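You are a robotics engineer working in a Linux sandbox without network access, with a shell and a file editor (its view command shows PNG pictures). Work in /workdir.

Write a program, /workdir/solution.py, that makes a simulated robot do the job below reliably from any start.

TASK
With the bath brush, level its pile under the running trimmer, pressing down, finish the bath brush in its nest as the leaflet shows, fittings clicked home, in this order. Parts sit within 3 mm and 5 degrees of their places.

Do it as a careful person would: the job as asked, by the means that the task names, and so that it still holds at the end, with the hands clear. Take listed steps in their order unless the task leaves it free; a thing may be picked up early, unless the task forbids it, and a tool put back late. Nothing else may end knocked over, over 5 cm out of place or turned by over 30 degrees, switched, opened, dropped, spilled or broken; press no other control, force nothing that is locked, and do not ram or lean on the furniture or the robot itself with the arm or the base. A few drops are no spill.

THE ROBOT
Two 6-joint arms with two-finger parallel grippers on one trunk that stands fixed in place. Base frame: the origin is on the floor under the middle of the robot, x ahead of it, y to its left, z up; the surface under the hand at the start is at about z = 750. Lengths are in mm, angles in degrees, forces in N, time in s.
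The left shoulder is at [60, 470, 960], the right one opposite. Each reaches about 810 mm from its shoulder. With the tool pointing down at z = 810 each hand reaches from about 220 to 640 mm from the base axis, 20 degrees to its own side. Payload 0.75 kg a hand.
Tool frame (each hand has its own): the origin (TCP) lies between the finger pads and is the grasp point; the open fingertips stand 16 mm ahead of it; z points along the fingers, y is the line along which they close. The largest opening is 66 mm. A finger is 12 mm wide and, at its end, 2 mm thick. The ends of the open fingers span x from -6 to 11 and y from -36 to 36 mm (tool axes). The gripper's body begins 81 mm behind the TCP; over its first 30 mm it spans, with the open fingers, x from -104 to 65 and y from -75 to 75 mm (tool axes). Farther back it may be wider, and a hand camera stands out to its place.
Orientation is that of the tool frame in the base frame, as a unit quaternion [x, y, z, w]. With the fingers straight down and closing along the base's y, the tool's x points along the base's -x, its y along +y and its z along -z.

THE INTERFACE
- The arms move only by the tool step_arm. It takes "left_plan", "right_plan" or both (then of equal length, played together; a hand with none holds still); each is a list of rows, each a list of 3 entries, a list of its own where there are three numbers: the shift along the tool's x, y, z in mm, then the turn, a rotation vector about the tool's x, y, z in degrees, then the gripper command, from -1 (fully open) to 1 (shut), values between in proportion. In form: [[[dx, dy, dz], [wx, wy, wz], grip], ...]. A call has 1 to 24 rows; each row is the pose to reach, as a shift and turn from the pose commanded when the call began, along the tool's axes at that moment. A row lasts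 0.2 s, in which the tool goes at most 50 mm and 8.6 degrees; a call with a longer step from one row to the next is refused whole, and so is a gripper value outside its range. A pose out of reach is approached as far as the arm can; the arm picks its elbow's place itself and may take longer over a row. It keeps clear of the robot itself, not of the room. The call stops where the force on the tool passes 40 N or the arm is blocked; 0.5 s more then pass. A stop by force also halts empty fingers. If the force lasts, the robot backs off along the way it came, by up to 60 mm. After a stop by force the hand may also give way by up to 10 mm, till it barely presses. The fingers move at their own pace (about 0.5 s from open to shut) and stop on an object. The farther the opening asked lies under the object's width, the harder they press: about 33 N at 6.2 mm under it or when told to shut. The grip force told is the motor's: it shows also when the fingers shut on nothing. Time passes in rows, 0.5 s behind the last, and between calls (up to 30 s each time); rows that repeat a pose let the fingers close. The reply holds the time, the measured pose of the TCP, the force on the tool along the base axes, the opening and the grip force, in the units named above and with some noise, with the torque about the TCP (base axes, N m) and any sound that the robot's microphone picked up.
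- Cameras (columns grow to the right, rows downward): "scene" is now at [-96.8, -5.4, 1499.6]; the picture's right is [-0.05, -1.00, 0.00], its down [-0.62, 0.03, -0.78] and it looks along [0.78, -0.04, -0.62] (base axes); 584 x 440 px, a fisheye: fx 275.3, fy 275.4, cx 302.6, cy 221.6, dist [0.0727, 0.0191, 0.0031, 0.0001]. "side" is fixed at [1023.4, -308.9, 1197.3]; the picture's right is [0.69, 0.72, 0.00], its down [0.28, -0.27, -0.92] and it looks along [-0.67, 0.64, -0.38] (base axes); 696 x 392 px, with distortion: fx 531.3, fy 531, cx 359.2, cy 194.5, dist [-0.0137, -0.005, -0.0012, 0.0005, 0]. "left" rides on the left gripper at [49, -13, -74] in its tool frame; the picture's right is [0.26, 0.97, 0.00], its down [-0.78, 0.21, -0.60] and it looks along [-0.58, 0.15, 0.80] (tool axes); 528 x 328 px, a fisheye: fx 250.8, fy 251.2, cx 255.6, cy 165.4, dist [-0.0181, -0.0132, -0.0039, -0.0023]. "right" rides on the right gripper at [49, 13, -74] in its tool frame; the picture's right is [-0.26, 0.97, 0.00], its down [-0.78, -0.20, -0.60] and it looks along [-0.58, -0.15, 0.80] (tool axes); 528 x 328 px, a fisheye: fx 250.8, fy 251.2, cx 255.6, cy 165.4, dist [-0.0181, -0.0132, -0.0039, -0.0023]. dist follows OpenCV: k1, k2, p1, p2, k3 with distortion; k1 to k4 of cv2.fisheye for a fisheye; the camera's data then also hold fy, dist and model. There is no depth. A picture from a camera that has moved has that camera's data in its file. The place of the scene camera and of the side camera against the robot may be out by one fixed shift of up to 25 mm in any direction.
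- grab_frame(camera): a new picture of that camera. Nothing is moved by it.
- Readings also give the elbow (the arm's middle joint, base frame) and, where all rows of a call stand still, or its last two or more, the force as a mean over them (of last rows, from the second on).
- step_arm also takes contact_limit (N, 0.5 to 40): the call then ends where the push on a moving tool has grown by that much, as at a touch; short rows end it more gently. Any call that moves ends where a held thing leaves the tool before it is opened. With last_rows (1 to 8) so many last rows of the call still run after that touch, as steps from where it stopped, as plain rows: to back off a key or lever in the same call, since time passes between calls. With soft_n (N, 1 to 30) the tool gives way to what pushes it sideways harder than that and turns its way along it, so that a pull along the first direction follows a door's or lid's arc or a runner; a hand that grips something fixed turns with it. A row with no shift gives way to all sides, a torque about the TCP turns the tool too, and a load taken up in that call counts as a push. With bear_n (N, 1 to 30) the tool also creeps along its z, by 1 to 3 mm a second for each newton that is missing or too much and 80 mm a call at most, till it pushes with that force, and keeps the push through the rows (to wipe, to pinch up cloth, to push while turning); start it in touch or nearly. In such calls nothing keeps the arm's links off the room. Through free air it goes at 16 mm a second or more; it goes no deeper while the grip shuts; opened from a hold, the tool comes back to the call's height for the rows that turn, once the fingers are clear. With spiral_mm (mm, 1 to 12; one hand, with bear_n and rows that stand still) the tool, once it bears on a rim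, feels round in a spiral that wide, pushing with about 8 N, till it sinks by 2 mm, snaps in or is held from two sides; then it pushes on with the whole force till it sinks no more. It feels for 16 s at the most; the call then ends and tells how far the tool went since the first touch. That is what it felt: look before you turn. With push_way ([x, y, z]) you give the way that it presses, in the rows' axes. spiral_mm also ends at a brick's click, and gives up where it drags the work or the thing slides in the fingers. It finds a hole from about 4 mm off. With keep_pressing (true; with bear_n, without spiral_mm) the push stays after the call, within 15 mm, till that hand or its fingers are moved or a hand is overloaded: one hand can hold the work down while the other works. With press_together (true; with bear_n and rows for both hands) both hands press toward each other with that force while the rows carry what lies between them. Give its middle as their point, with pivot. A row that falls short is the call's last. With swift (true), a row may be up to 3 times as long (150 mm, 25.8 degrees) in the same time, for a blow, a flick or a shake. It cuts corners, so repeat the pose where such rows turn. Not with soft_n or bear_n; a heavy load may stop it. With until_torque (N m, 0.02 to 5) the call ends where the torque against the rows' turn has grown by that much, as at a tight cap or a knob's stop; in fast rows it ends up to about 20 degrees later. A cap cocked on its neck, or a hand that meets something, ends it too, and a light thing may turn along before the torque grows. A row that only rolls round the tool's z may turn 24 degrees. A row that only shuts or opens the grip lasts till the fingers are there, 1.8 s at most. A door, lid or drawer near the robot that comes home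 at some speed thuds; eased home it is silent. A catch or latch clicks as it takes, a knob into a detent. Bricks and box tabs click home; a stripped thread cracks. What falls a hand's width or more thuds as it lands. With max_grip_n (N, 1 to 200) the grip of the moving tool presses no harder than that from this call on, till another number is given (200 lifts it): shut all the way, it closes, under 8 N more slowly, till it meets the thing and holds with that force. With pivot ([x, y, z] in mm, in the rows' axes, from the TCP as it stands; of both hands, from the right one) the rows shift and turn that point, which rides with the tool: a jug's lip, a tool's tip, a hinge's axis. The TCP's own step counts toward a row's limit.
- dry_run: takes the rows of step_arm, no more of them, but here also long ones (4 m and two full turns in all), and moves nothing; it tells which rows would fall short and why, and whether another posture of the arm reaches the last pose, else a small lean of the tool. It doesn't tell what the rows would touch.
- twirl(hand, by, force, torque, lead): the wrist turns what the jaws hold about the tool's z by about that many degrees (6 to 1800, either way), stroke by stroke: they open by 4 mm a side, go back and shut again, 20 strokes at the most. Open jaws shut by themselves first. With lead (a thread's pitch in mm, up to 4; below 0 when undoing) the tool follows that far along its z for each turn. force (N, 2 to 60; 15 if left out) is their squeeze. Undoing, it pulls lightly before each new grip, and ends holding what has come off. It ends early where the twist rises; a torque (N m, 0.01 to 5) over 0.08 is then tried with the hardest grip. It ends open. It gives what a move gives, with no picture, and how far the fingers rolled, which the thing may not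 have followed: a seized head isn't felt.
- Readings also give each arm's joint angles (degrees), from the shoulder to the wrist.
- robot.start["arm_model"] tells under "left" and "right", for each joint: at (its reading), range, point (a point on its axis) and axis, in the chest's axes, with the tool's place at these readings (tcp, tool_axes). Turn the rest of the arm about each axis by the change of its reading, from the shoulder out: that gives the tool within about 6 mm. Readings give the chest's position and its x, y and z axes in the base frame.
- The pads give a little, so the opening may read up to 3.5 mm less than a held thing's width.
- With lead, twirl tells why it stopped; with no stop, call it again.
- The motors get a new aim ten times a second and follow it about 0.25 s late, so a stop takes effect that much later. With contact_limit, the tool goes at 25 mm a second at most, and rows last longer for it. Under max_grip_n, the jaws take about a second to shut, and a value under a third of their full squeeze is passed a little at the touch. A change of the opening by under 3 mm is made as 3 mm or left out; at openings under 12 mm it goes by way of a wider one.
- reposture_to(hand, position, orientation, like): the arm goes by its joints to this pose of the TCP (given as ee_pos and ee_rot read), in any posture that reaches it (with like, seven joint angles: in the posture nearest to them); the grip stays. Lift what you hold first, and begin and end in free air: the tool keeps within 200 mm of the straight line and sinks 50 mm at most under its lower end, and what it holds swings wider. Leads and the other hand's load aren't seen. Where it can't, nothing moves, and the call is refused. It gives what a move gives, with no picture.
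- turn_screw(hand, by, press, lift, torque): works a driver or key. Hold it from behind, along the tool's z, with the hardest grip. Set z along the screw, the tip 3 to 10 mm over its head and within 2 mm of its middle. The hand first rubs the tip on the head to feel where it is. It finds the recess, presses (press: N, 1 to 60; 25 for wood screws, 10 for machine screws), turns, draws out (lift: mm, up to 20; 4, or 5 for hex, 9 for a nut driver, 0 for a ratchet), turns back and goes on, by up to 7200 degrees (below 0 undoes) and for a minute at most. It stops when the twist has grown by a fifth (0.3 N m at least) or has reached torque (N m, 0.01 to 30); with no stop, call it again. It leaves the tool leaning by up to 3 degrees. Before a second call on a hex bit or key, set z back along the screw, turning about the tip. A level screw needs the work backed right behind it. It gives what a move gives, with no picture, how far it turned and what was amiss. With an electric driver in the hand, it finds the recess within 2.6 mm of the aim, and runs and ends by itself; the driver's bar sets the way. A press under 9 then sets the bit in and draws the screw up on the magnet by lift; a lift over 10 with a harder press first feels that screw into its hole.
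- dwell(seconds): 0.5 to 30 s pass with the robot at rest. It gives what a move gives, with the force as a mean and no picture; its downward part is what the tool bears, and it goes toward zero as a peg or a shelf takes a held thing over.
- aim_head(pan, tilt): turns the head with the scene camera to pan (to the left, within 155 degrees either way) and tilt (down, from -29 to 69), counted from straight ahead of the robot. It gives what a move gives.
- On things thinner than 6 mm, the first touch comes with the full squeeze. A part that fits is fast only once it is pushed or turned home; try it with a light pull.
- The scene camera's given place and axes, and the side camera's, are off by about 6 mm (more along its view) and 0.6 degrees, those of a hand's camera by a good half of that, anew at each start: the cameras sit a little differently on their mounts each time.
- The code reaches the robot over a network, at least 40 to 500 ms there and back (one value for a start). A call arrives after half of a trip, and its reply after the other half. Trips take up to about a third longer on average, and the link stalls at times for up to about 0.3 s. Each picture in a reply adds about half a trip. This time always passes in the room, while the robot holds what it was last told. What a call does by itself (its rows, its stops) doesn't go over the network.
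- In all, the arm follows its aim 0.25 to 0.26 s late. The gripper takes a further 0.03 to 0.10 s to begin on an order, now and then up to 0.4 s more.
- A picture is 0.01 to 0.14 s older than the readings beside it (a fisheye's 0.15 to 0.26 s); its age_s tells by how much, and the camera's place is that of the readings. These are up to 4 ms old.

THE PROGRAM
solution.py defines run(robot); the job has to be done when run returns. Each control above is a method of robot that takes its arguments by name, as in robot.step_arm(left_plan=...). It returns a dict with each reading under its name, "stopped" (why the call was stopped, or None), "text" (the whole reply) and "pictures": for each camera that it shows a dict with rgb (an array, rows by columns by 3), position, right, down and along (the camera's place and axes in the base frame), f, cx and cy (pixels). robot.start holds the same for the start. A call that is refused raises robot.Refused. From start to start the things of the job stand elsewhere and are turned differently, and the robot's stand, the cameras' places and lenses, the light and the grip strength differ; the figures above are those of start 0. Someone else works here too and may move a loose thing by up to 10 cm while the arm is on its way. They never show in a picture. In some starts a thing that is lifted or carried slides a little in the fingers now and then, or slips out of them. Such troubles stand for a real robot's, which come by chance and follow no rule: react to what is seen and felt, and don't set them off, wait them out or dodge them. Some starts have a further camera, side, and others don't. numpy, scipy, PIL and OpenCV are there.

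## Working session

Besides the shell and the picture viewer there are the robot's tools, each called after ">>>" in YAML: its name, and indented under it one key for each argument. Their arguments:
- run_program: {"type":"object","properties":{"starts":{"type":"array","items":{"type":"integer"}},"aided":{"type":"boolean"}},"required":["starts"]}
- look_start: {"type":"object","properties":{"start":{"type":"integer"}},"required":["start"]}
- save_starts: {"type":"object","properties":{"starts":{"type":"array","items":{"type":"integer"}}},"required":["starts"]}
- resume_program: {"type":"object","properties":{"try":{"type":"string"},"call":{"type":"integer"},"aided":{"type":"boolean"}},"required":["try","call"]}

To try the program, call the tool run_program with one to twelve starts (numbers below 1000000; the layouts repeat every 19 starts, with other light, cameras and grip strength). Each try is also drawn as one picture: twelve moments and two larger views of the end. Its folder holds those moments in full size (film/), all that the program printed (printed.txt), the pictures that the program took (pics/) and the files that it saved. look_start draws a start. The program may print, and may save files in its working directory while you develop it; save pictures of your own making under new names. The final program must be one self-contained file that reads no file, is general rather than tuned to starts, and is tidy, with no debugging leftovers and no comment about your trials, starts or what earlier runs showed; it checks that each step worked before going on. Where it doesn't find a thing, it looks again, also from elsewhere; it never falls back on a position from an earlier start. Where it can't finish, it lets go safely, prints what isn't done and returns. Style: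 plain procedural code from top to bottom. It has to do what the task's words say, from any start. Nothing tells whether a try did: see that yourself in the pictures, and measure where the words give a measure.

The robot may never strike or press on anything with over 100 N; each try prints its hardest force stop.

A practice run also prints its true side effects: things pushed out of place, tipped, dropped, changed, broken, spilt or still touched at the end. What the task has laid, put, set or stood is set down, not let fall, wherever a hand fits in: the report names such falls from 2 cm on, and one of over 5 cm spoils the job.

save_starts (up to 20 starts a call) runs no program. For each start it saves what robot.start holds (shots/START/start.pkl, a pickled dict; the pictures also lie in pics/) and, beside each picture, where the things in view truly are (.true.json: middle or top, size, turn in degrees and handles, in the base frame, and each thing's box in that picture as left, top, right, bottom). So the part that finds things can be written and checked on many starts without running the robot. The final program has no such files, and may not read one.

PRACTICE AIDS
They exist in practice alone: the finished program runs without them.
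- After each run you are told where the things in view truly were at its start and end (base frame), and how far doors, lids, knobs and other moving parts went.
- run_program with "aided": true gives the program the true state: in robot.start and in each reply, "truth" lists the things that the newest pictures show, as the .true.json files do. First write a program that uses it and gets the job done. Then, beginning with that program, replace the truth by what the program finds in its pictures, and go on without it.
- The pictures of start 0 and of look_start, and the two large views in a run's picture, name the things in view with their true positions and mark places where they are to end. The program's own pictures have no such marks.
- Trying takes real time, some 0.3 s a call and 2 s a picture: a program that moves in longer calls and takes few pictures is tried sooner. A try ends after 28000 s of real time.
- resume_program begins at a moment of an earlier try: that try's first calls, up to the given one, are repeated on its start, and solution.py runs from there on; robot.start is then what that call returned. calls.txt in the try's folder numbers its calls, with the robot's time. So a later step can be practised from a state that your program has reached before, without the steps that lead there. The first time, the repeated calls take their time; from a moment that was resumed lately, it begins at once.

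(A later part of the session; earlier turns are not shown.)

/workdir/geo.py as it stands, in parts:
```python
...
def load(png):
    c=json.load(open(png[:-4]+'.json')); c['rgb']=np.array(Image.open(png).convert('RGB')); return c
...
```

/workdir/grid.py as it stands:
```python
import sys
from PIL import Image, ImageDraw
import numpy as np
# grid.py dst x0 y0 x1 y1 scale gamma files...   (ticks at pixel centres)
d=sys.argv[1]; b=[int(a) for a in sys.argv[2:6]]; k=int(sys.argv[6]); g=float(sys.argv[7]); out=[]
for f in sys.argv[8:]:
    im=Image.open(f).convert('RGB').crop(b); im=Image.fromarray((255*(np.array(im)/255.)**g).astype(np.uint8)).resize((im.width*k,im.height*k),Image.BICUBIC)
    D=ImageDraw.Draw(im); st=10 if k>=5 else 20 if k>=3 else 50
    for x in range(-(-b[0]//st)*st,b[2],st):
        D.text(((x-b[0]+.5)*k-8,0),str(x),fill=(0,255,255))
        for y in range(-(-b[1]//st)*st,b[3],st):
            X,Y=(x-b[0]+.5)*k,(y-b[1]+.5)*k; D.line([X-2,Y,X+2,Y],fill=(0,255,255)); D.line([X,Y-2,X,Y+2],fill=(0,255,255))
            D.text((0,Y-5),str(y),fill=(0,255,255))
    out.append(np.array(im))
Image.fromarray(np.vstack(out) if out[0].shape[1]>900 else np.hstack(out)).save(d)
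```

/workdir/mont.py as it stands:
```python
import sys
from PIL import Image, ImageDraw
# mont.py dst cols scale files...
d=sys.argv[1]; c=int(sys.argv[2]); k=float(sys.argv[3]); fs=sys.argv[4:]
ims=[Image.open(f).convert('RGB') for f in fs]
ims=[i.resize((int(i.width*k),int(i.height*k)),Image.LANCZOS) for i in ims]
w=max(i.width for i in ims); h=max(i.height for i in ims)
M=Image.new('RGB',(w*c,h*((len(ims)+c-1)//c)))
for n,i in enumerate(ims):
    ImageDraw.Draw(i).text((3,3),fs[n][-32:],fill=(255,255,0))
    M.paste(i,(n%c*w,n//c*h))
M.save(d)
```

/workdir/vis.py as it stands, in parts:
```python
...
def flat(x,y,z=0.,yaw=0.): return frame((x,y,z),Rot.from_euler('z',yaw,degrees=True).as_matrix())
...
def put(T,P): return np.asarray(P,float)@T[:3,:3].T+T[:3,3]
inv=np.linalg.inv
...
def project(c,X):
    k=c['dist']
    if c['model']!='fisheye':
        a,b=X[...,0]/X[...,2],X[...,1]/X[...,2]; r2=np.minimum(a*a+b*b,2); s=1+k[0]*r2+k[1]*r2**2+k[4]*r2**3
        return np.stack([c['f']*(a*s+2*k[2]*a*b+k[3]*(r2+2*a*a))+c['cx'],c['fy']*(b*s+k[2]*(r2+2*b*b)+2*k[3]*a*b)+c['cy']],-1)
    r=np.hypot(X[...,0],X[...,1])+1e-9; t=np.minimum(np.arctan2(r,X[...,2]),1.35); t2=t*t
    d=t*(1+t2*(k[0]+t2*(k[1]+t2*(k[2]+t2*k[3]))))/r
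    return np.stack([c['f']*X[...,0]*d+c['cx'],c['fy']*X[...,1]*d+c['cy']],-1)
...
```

View /workdir/v/a.png

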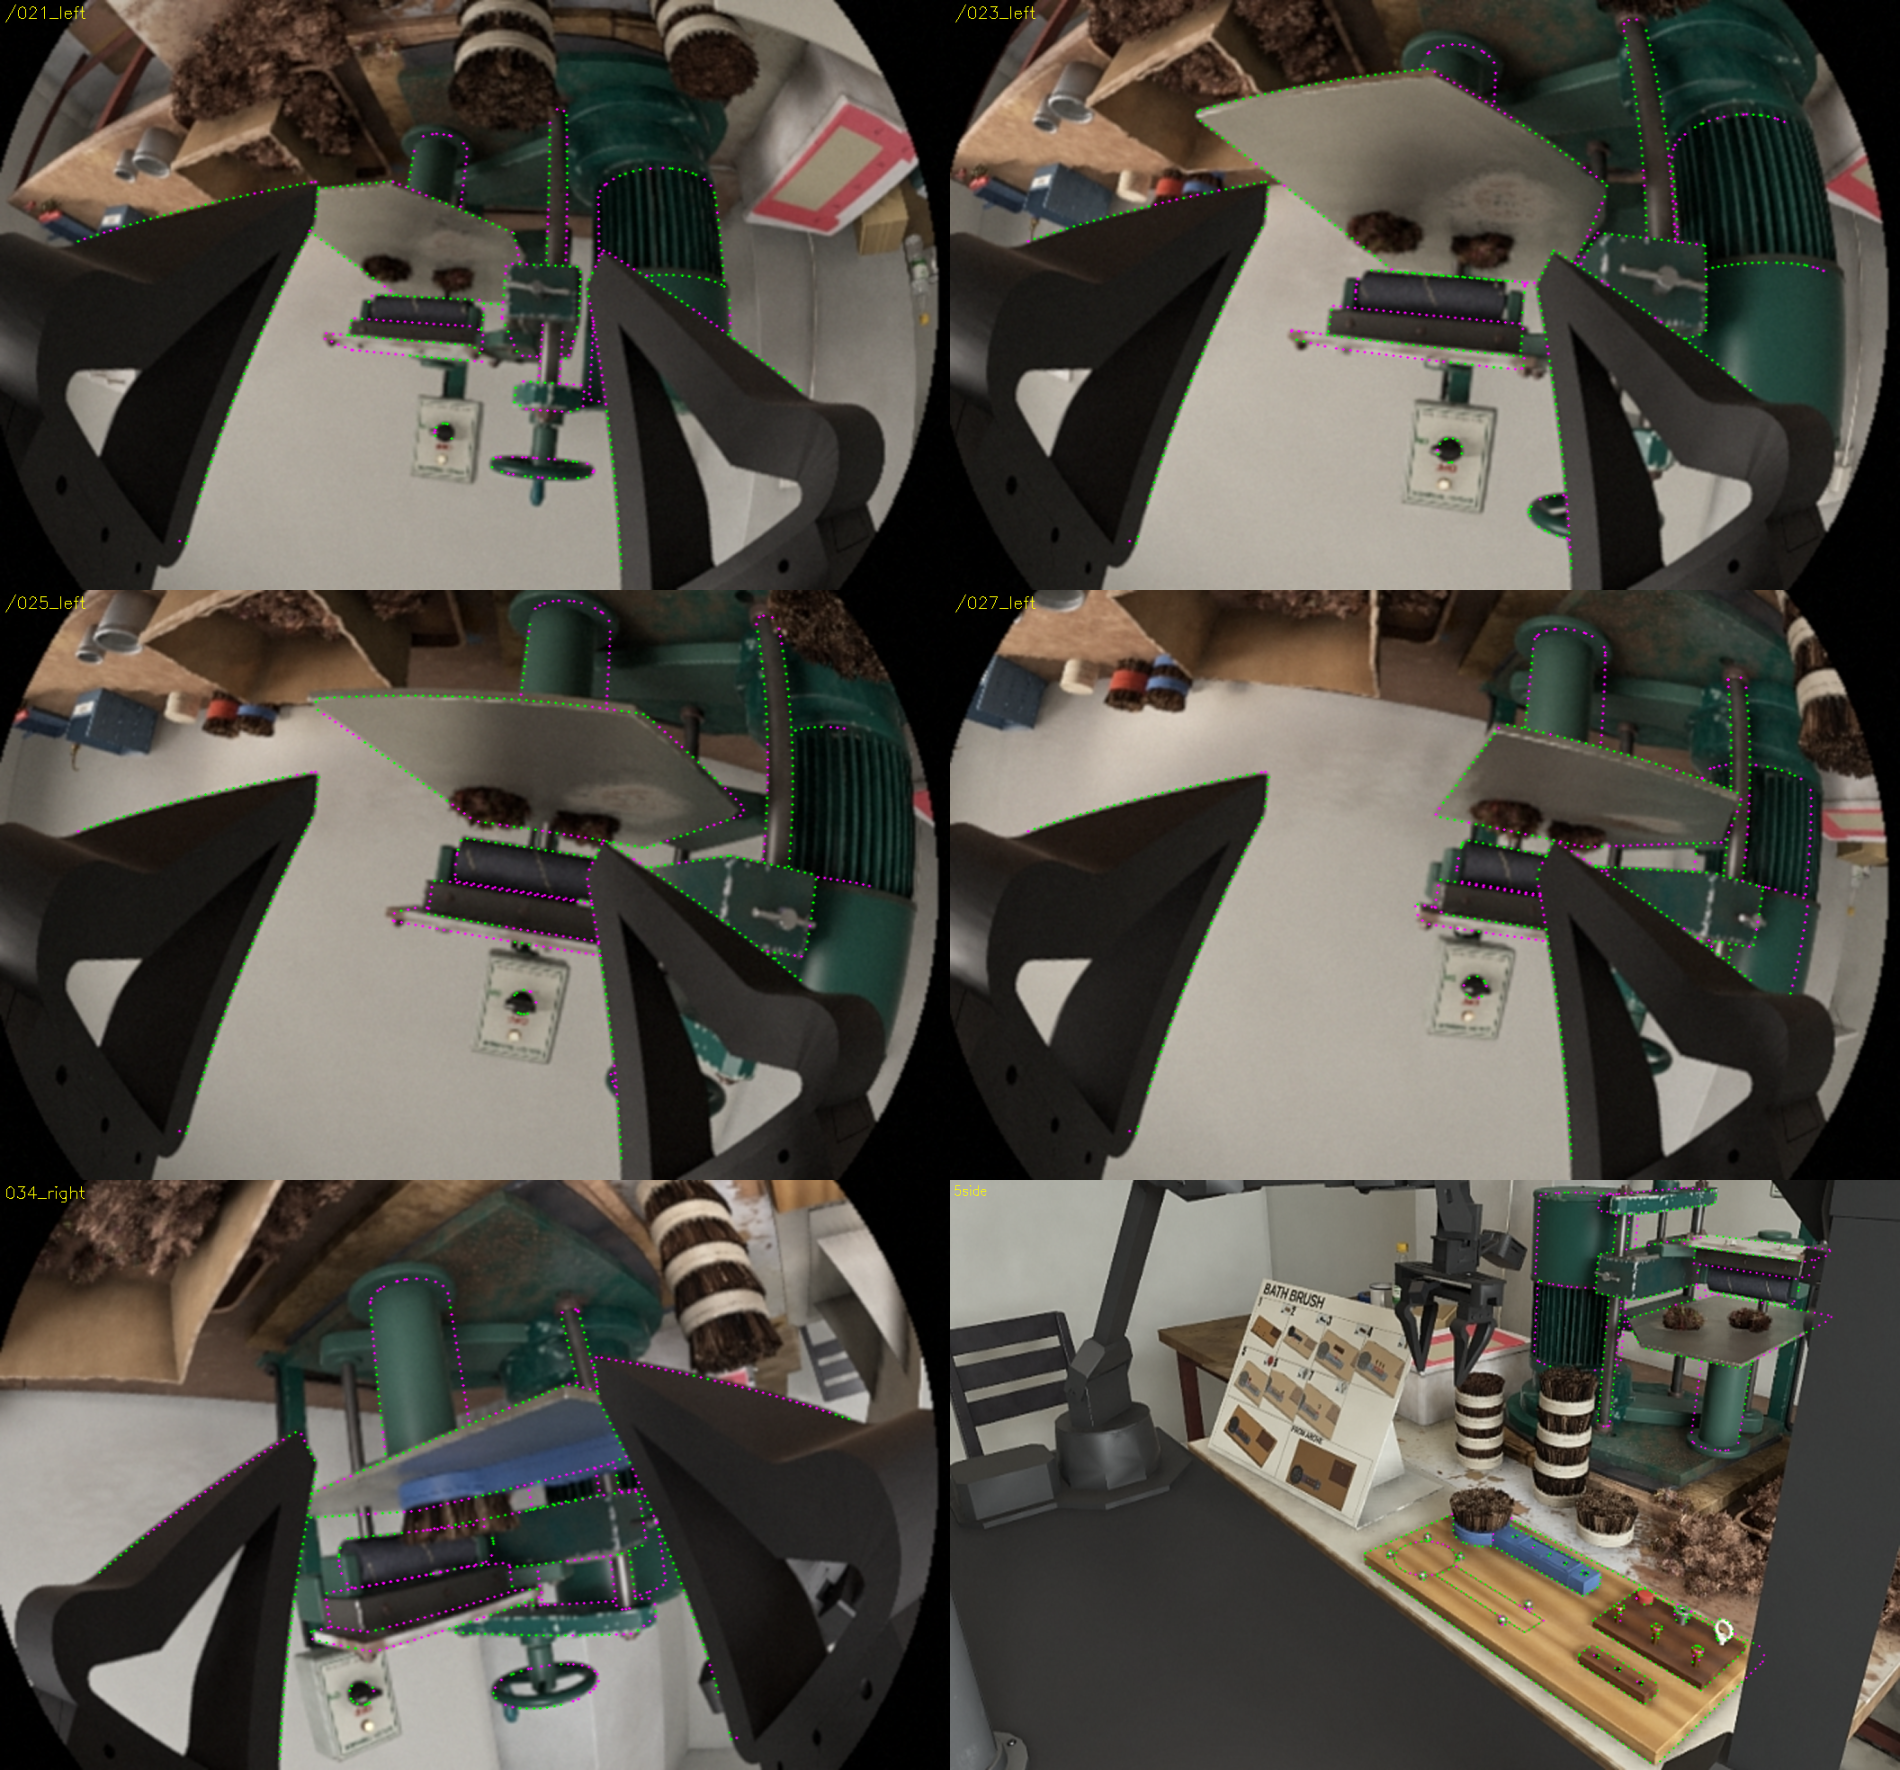

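```bash
cd /workdir; cp /tmp/p4.pkl keep/; python - <<'E'
import json
for s in (0,15):
  seen={}
  for cam in('scene','left','right'):
    for t in json.load(open(f'shots/{s}/pics/000_{cam}.true.json'))['things']: seen.setdefault(t['name'],t)
  for t in seen.values(): print(s,{k:v for k,v in t.items() if k not in('box','corners')})
E
python mont.py v/a.png 2 1.6 shots/0/pics/000_scene.png shots/5/pics/000_scene.png shots/15/pics/000_scene.png shots/17/pics/000_scene.png
```

```text
0 {'name': 'bath brush', 'centre': [465.0, 252.0, 789.0], 'size': [238.0, 84.0, 46.0], 'yaw': -89.0, 'tilt': 0, 'foot_top_z': [766.0, 812.0]}
0 {'name': 'work board', 'centre': [414.0, 163.0, 762.0], 'size': [460.0, 220.0, 24.0], 'yaw': -89.0, 'tilt': 0, 'foot_top_z': [750.0, 774.0]}
0 {'name': 'wooden grip', 'centre': [362.0, 18.0, 771.0], 'size': [84.0, 24.0, 11.0], 'yaw': -89.0, 'tilt': 0, 'foot_top_z': [766.0, 777.0]}
0 {'name': 'brass rivet', 'centre': [431.0, 69.0, 780.0], 'size': [12.0, 12.0, 28.0], 'yaw': -89.0, 'tilt': 0, 'foot_top_z': [766.0, 794.0]}
0 {'name': 'red thumb pad', 'centre': [486.0, 70.0, 776.0], 'size': [20.0, 20.0, 20.0], 'yaw': -89.0, 'tilt': 0, 'foot_top_z': [766.0, 786.0]}
0 {'name': 'steel eyelet', 'centre': [487.0, 20.0, 777.0], 'size': [18.0, 18.0, 23.0], 'yaw': -89.0, 'tilt': 0, 'foot_top_z': [766.0, 789.0]}
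0 {'name': 'white hanging loop', 'centre': [487.0, -31.0, 784.0], 'size': [23.0, 12.0, 36.0], 'yaw': -89.0, 'tilt': 0, 'foot_top_z': [766.0, 802.0]}
0 {'name': 'rough brush', 'centre': [646.0, 331.0, 911.0], 'size': [84.0, 84.0, 46.0], 'yaw': 60.0, 'tilt': 0, 'foot_top_z': [888.0, 934.0]}
0 {'name': 'fibre wad', 'centre': [583.0, 38.0, 754.0], 'top_z': 761.0}
0 {'name': 'matted fibre clump', 'centre': [631.0, 11.0, 757.0], 'size': [54.0, 36.0, 15.0], 'yaw': -90.0, 'tilt': 0, 'foot_top_z': [750.0, 765.0]}
15 {'name': 'bath brush', 'centre': [262.0, 25.0, 789.0], 'size': [238.0, 84.0, 46.0], 'yaw': 89.0, 'tilt': 0, 'foot_top_z': [766.0, 812.0]}
15 {'name': 'work board', 'centre': [315.0, 112.0, 762.0], 'size': [460.0, 220.0, 24.0], 'yaw': 89.0, 'tilt': 0, 'foot_top_z': [750.0, 774.0]}
15 {'name': 'wooden grip', 'centre': [372.0, 257.0, 771.0], 'size': [84.0, 24.0, 11.0], 'yaw': 89.0, 'tilt': 0, 'foot_top_z': [766.0, 777.0]}
15 {'name': 'brass rivet', 'centre': [301.0, 207.0, 780.0], 'size': [12.0, 12.0, 28.0], 'yaw': 89.0, 'tilt': 0, 'foot_top_z': [766.0, 794.0]}
15 {'name': 'red thumb pad', 'centre': [246.0, 208.0, 776.0], 'size': [20.0, 20.0, 20.0], 'yaw': 89.0, 'tilt': 0, 'foot_top_z': [766.0, 786.0]}
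15 {'name': 'steel eyelet', 'centre': [247.0, 258.0, 777.0], 'size': [18.0, 18.0, 23.0], 'yaw': 89.0, 'tilt': 0, 'foot_top_z': [766.0, 789.0]}
15 {'name': 'white hanging loop', 'centre': [247.0, 308.0, 784.0], 'size': [23.0, 12.0, 36.0], 'yaw': 89.0, 'tilt': 0, 'foot_top_z': [766.0, 802.0]}
15 {'name': 'fibre wad', 'centre': [483.0, -12.0, 754.0], 'top_z': 761.0}
15 {'name': 'matted fibre clump', 'centre': [530.0, 17.0, 761.0], 'size': [56.0, 34.0, 23.0], 'yaw': -90.0, 'tilt': 0, 'foot_top_z': [750.0, 773.0]}
15 {'name': 'rough brush', 'centre': [498.0, 151.0, 773.0], 'size': [84.0, 84.0, 46.0], 'yaw': -2.0, 'tilt': 0, 'foot_top_z': [750.0, 796.0]}
```

View /workdir/v/a.png

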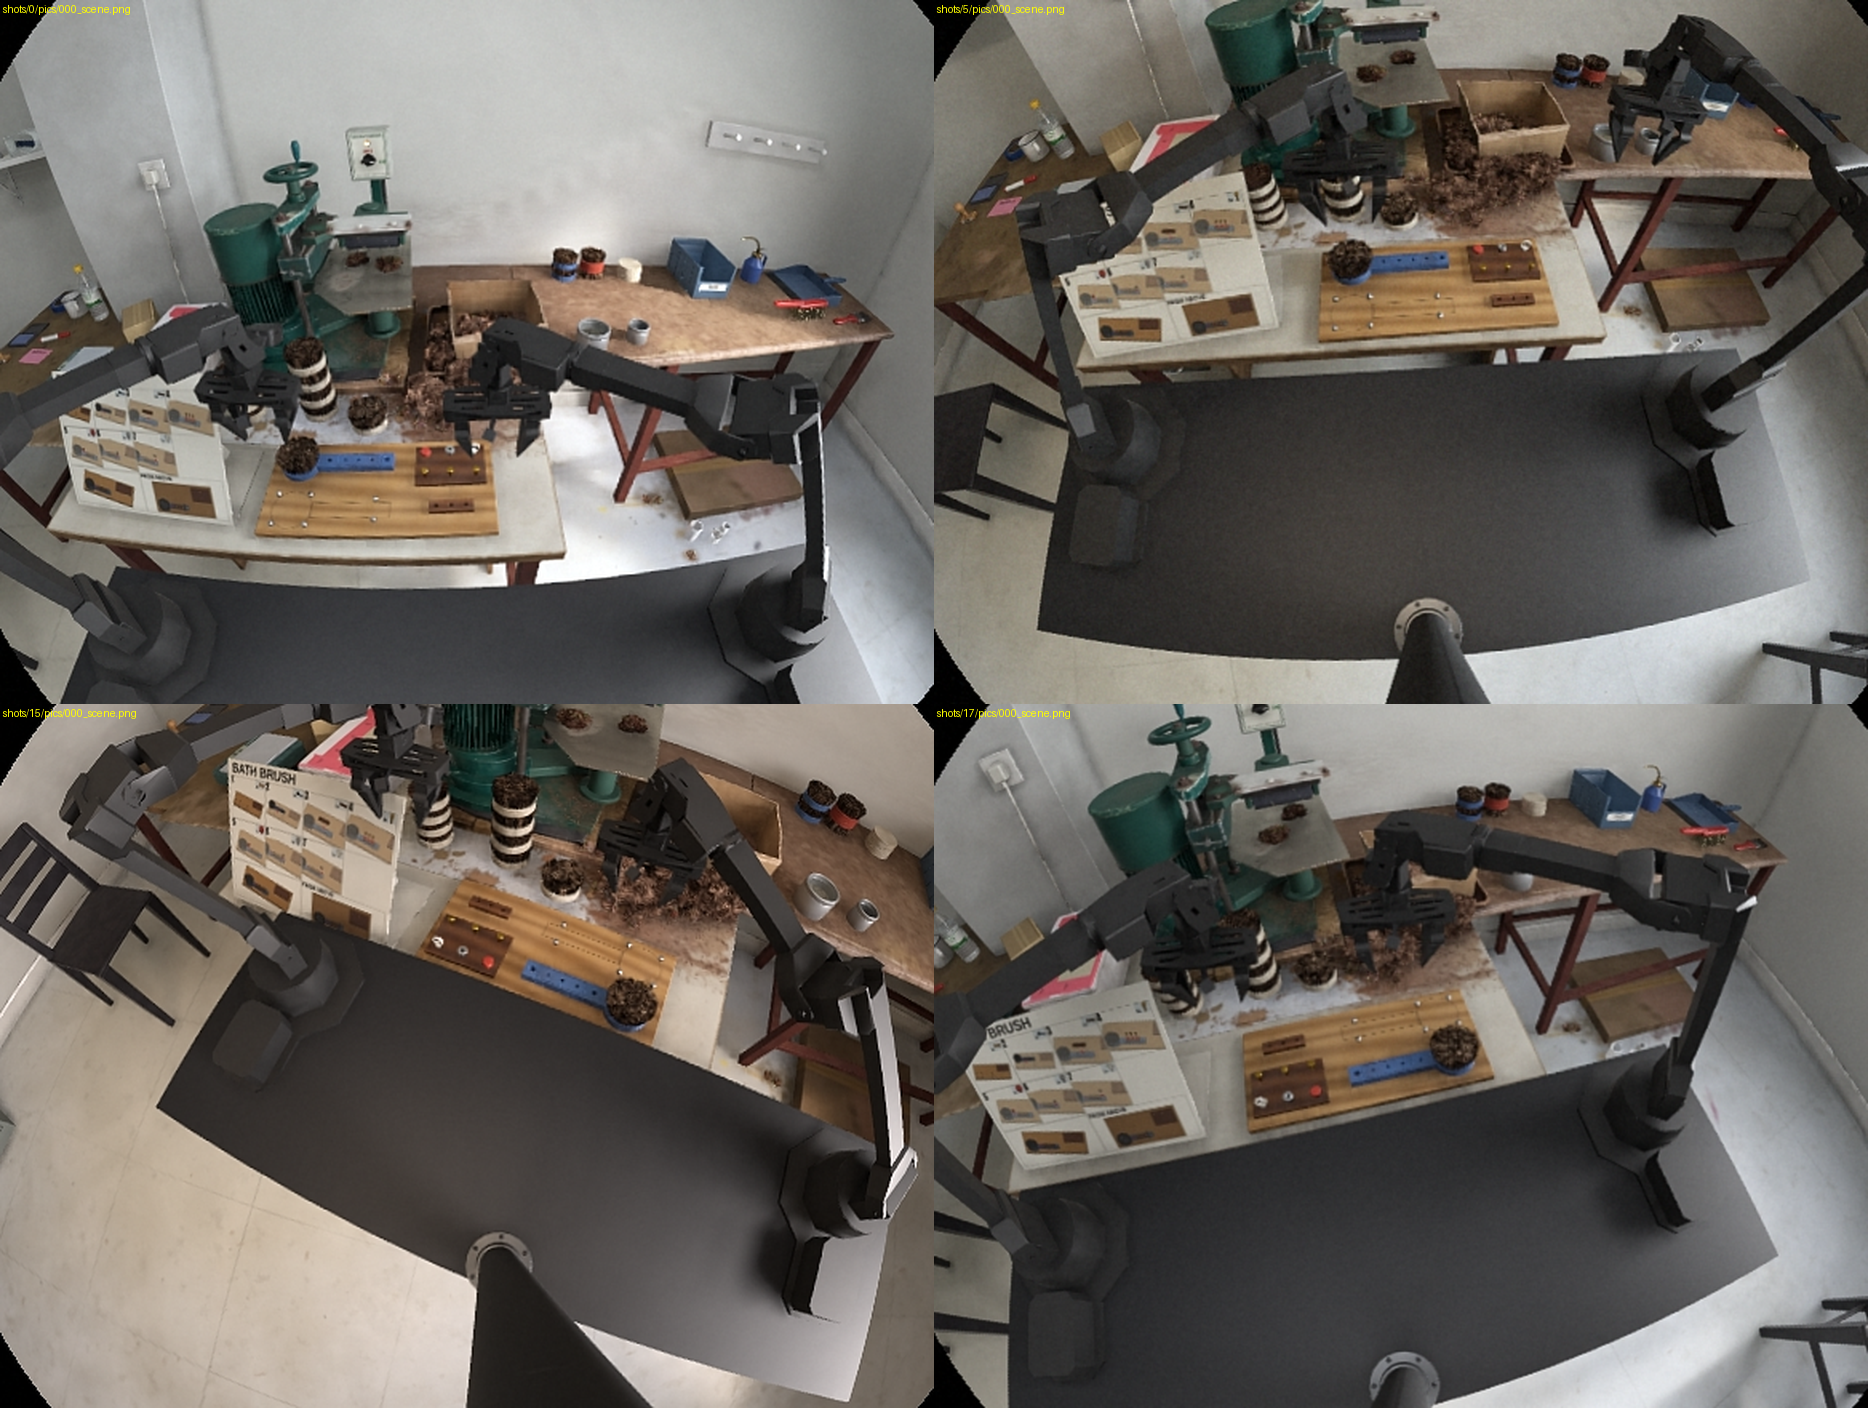

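```bash
cd /workdir; ls shots/*/pics/*side.png | tr '\n' ' '; ls runs/007_start9 runs/009_start9; head -c 2500 runs/009_start9/printed.txt; python - <<'E'
import pickle,numpy as np
from bundle import *
sv,sm=pickle.load(open('keep/sv.pkl','rb'))
for v in sv:
    if 'side' in v['tag']: print(v['tag'],round(v['score'],2),(v['H']@inv(v['D']))[:3,3])
E
python grid.py v/a.png 100 30 360 230 5 1.0 shots/5/pics/000_side.png; python grid.py v/b.png 50 80 310 280 5 1.0 shots/5/pics/000_scene.png
```

```text
shots/0/pics/000_side.png shots/1/pics/000_side.png shots/10/pics/000_side.png shots/11/pics/000_side.png shots/12/pics/000_side.png shots/13/pics/000_side.png shots/14/pics/000_side.png shots/15/pics/000_side.png shots/16/pics/000_side.png shots/17/pics/000_side.png shots/18/pics/000_side.png shots/2/pics/000_side.png shots/3/pics/000_side.png shots/4/pics/000_side.png shots/5/pics/000_side.png shots/6/pics/000_side.png shots/7/pics/000_side.png shots/8/pics/000_side.png shots/9/pics/000_side.png runs/007_start9:
calls.txt
film
film.png
pics
printed.txt
solution.py

runs/009_start9:
calls.txt
film
film.png
pics
printed.txt
solution.py
repo r t 35.1 p [ 604.6    4.5 1048. ] e [ -0.4  -0.5 -14. ] dq [-0.12  0.69  0.41 -0.37  0.75  0.3 ] F [-3.0, -2.6, 1.9] w 65.9 q [ 36.  42.  52.  45.  26. -49.] 
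 l t 36.7 p [ 597.6  167.9 1008.3] e [ -2.4 -12.1   3.3] dq [ 1.07  0.34 -0.86 -0.21 -0.17 -0.13] F [5.9, -7.3, 9.6] w 33.8 q [ 35.  26.  75. -32.  38.  44.] 
    [686.0, 154.0, 1014.0]
 l t 41.2 p [ 503.6  176.3 1000.9] e [ 3.6  1.3 -7.1] dq [-0.35  1.01 -0.22 -0.32 -0.16 -0.37] F [7.0, -4.7, 3.9] w 33.8 q [ 43.  13.  97. -43.  38.  61.] 
    {'name': 'bath brush', 'centre': [591.0, 165.0, 1014.0], 'size': [238.0, 84.0, 46.0], 'yaw': 174.0, 'tilt': 5, 'foot_top_z': [980.0, 1047.0]}
 l t 46.9 p [ 611.4  173.4 1008.1] e [-4.5 -5.7  2.6] dq [ 0.72 -0.45  0.38 -0.39 -0.09 -0.19] F [-8.9, 3.8, 5.9] w 33.8 q [ 34.  28.  72. -30.  40.  41.] 
 l t 49.0 p [ 629.8  165.7 1007.9] e [-10.2 -14.3   2.9] dq [ 1.6  -0.74  0.82 -0.33 -0.18  0.32] F [-12.6, 4.3, 6.3] w 33.8 q [ 33.  33.  64. -27.  42.  37.] 
    [718.0, 152.0, 1013.0]
 l t 54.2 p [ 503.8  176.8 1000.9] e [ 3.8  1.8 -7.1] dq [-0.4   1.   -0.19 -0.34 -0.16 -0.28] F [6.9, -4.2, 4.2] w 33.8 q [ 42.  13.  97. -43.  38.  61.] 
    {'name': 'bath brush', 'centre': [591.0, 166.0, 1014.0], 'size': [238.0, 84.0, 46.0], 'yaw': 174.0, 'tilt': 5, 'foot_top_z': [980.0, 1047.0]}
 l t 60.0 p [ 608.4  167.5 1007.9] e [ -7.9 -11.2   2.1] dq [ 1.31 -0.4   0.27 -0.18  0.18  0.08] F [-11.5, 5.0, 7.2] w 33.8 q [ 35.  28.  71. -29.  40.  41.] 
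 l t 62.6 p [ 645.1  163.1 1008. ] e [ -9.9 -16.9   3. ] dq [ 1.72 -0.41  0.2  -0.01  0.13 -0.24] F [-12.0, 3.1, 6.7] w 33.8 q [ 33.  36.  59. -24.  43.  34.] 
    [733.0, 149.0, 1014.0]
 l t 68.1 p [ 504.   176.7 1001. ] e [ 4.   1.7 -7. ] dq [-0.41  1.03 -0.26 -0.3  -0.14 -0.33] F [7.0, -5.0, 3.6] w 33.8 q [ 42.  13.  97. -43.  38.  61.] 
    {'name': 'bath brush', 'centre': [591.0, 166.0, 1014.0], 'size': [238.0, 84.0, 46.0], 'yaw': 174.0, 'tilt': 5, 'foot_top_z': [981.0, 1047.0]}
 l t 73.3 p [ 581.5  171.4 1008. ] e [-35.1  -7.    2.1] dq [ 2.96 -4.55  6.27 -2.03  1.37  3.69] F [3.0, -2.9, 2.9] w 33.8 q [ 36.  24.  77. -31.  41.  45.] stops so far: 1, the hardest at 45 N | stopped in row 22 (left hand): the force on the tool passed its limit at 45 N (the readings are from after the stop); the commanded pose is now the measured one
    [670.0, 160.0, 1014.0]
 l t 77.4 p [ 504.3  177.8 1006.9] e [ 4.3  2.8 -1.1] dq [-0.48  0.32 -0.01 -0.85 -0.46  0.3 ] F [7.4, -5.4, 2.0] w 33.8 q [ 42.  13.  96. -41.  39.  59.] stops so far: 0side 0.76 [1028.12 -306.94 1189.53]
1side 0.78 [ 812.54 -460.11 1233.89]
2side 0.66 [1151.45 -686.72 1400.19]
3side 0.22 [ 728.87 1065.43 1159.47]
4side 0.78 [ 970.12 -378.63 1152.78]
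5side 0.85 [-208.47 -550.07 1255.11]
6side 0.33 [ 831.67 1019.83 1164.96]
7side 0.75 [1057.43 -391.65 1216.32]
8side 0.24 [ 807.57 1054.36 1050.71]
9side 0.69 [ 938.67 -284.74 1281.7 ]
10side 0.77 [1027.2  -427.4  1270.87]
11side 0.51 [-100.53 1090.97 1132.76]
12side 0.86 [ 527.26 -617.87 1227.02]
13side 0.82 [ 467.07 -488.64 1236.63]
14side 0.46 [-333.39  777.54 1224.69]
15side 0.81 [ 795.28 -399.55 1183.52]
16side 0.75 [ 668.36 -552.2  1062.11]
17side 0.88 [ 808.35 -559.56 1193.46]
18side 0.7 [1090.58 -253.18 1288.94]
```

View /workdir/v/a.png

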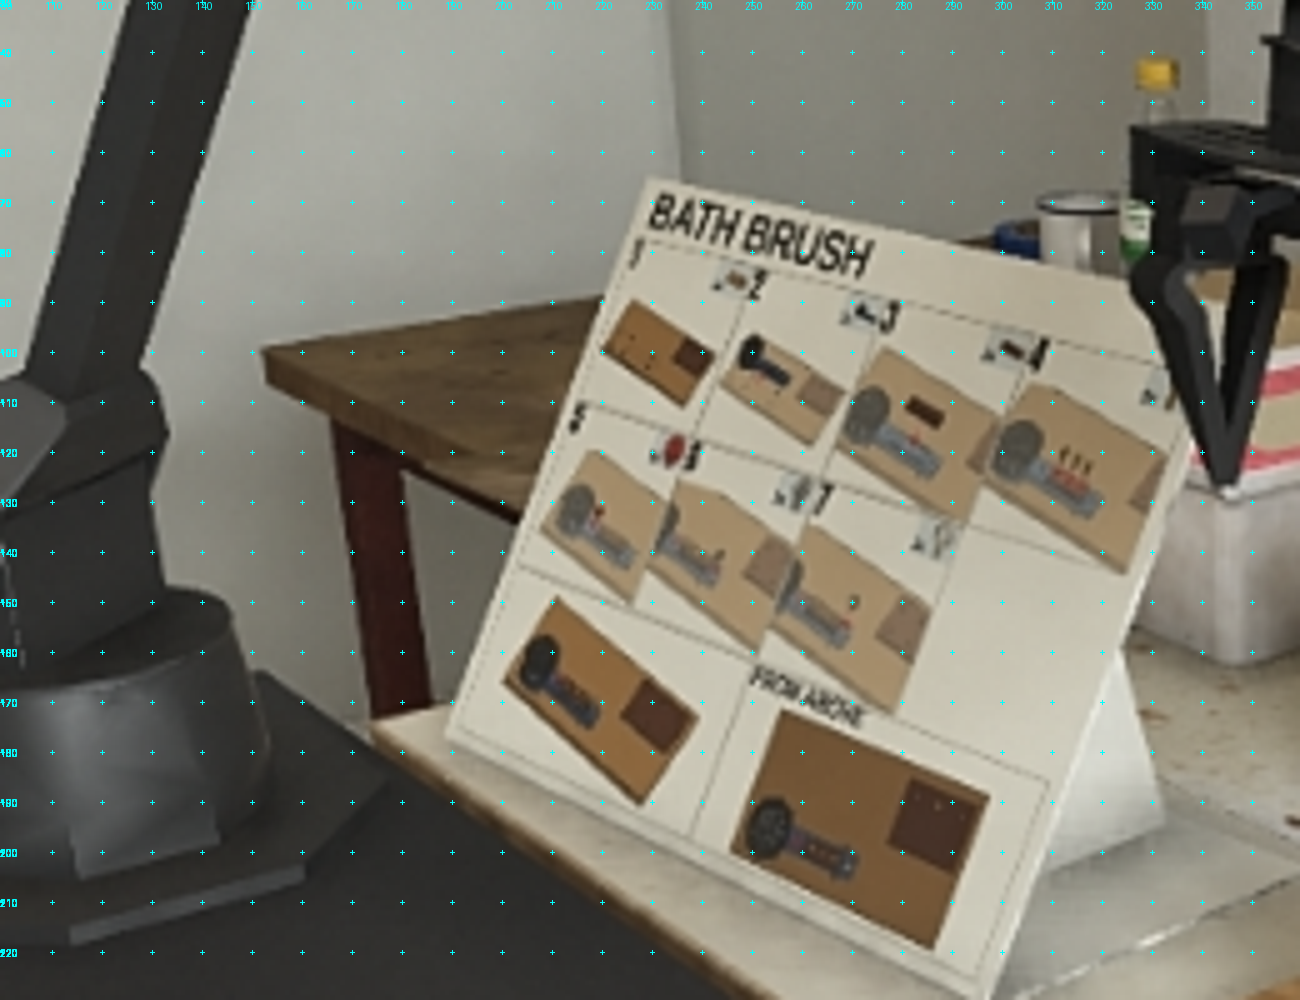

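View /workdir/v/b.png

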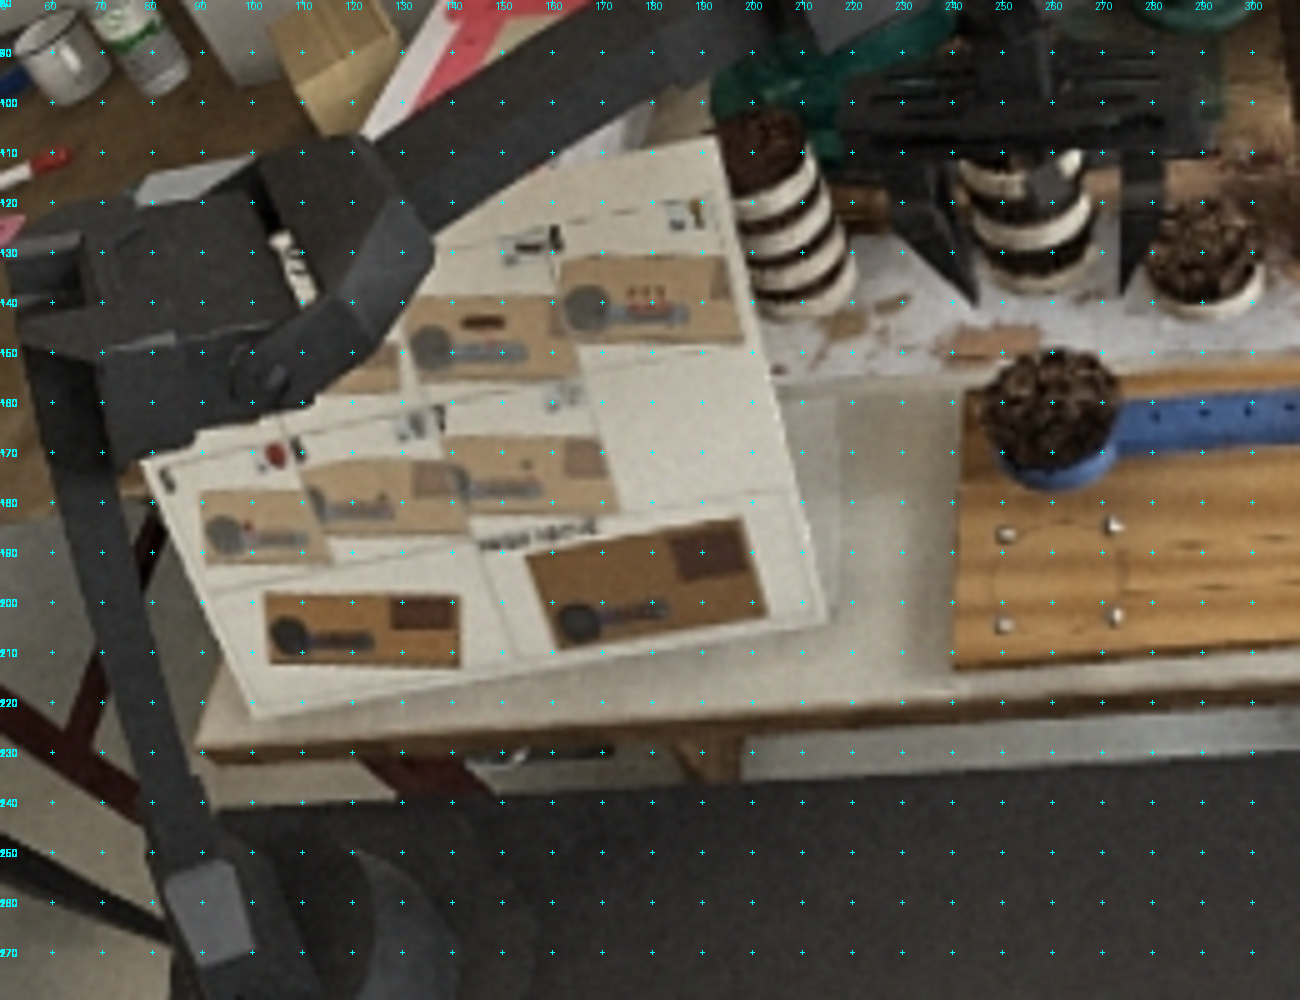

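```bash
cd /workdir; cat > /tmp/a.py <<'E'
import pickle,numpy as np,sys
sys.path.insert(0,'.')
from bundle import *
from scipy.optimize import least_squares
sv,sm=pickle.load(open('keep/sv.pkl','rb'))
V={v['tag']:v for v in sv}
def pr(tag,P):
    v=V[tag]; M0,dM=sm[v['key']][:2]; return project(v['c'],put(dM@inv(M0)@v['D']@inv(v['H']),P))
def f(x):
    T=flat(x[0],x[1],750,x[2]); w,d,h,t,z0=x[3:8]
    P=put(T,[[0,w,z0],[0,-w,z0],[d,w,h],[d,-w,h],[d,t,h]])
    Q=np.array([[x[8],x[10],x[9]],[x[8],x[11],x[9]],[x[8],x[12],x[9]],[x[8],x[13],x[9]]])
    return np.r_[(pr('5side',P[[0,1,2,4]])-[[188.6,177],[297,229.5],[229.3,65.3],[325,86]]).ravel(),(pr('5scene',P[[0,1,3]])-[[101,223],[214.5,204],[193,106.5]]).ravel(),(pr('5side',Q[:2])-[[151.5,163.5],[253,230]]).ravel(),(pr('5scene',Q[2:])-[[93,241.5],[310,229.5]]).ravel()]
r=least_squares(f,[300,450,0,200,130,280,-150,3,180,815,600,100,500,0]); print(r.x,r.fun)
E
python /tmp/a.py; python mont.py v/a.png 2 1.4 shots/{12,17,15,13}/pics/000_side.png
```

```text
[ 304.55  459.85    5.81  208.25  150.78  263.63 -140.4     5.06  164.5   853.16  558.49  138.67  585.75  -29.85] [-0.49 -0.17 -0.6   0.54  0.05 -0.04 -0.07  0.33  0.33 -0.79  0.9  -0.95 -0.66 -0.23  0.88 -1.28 -0.66  0.96 -0.03 -0.57  0.03  0.5 ]
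```

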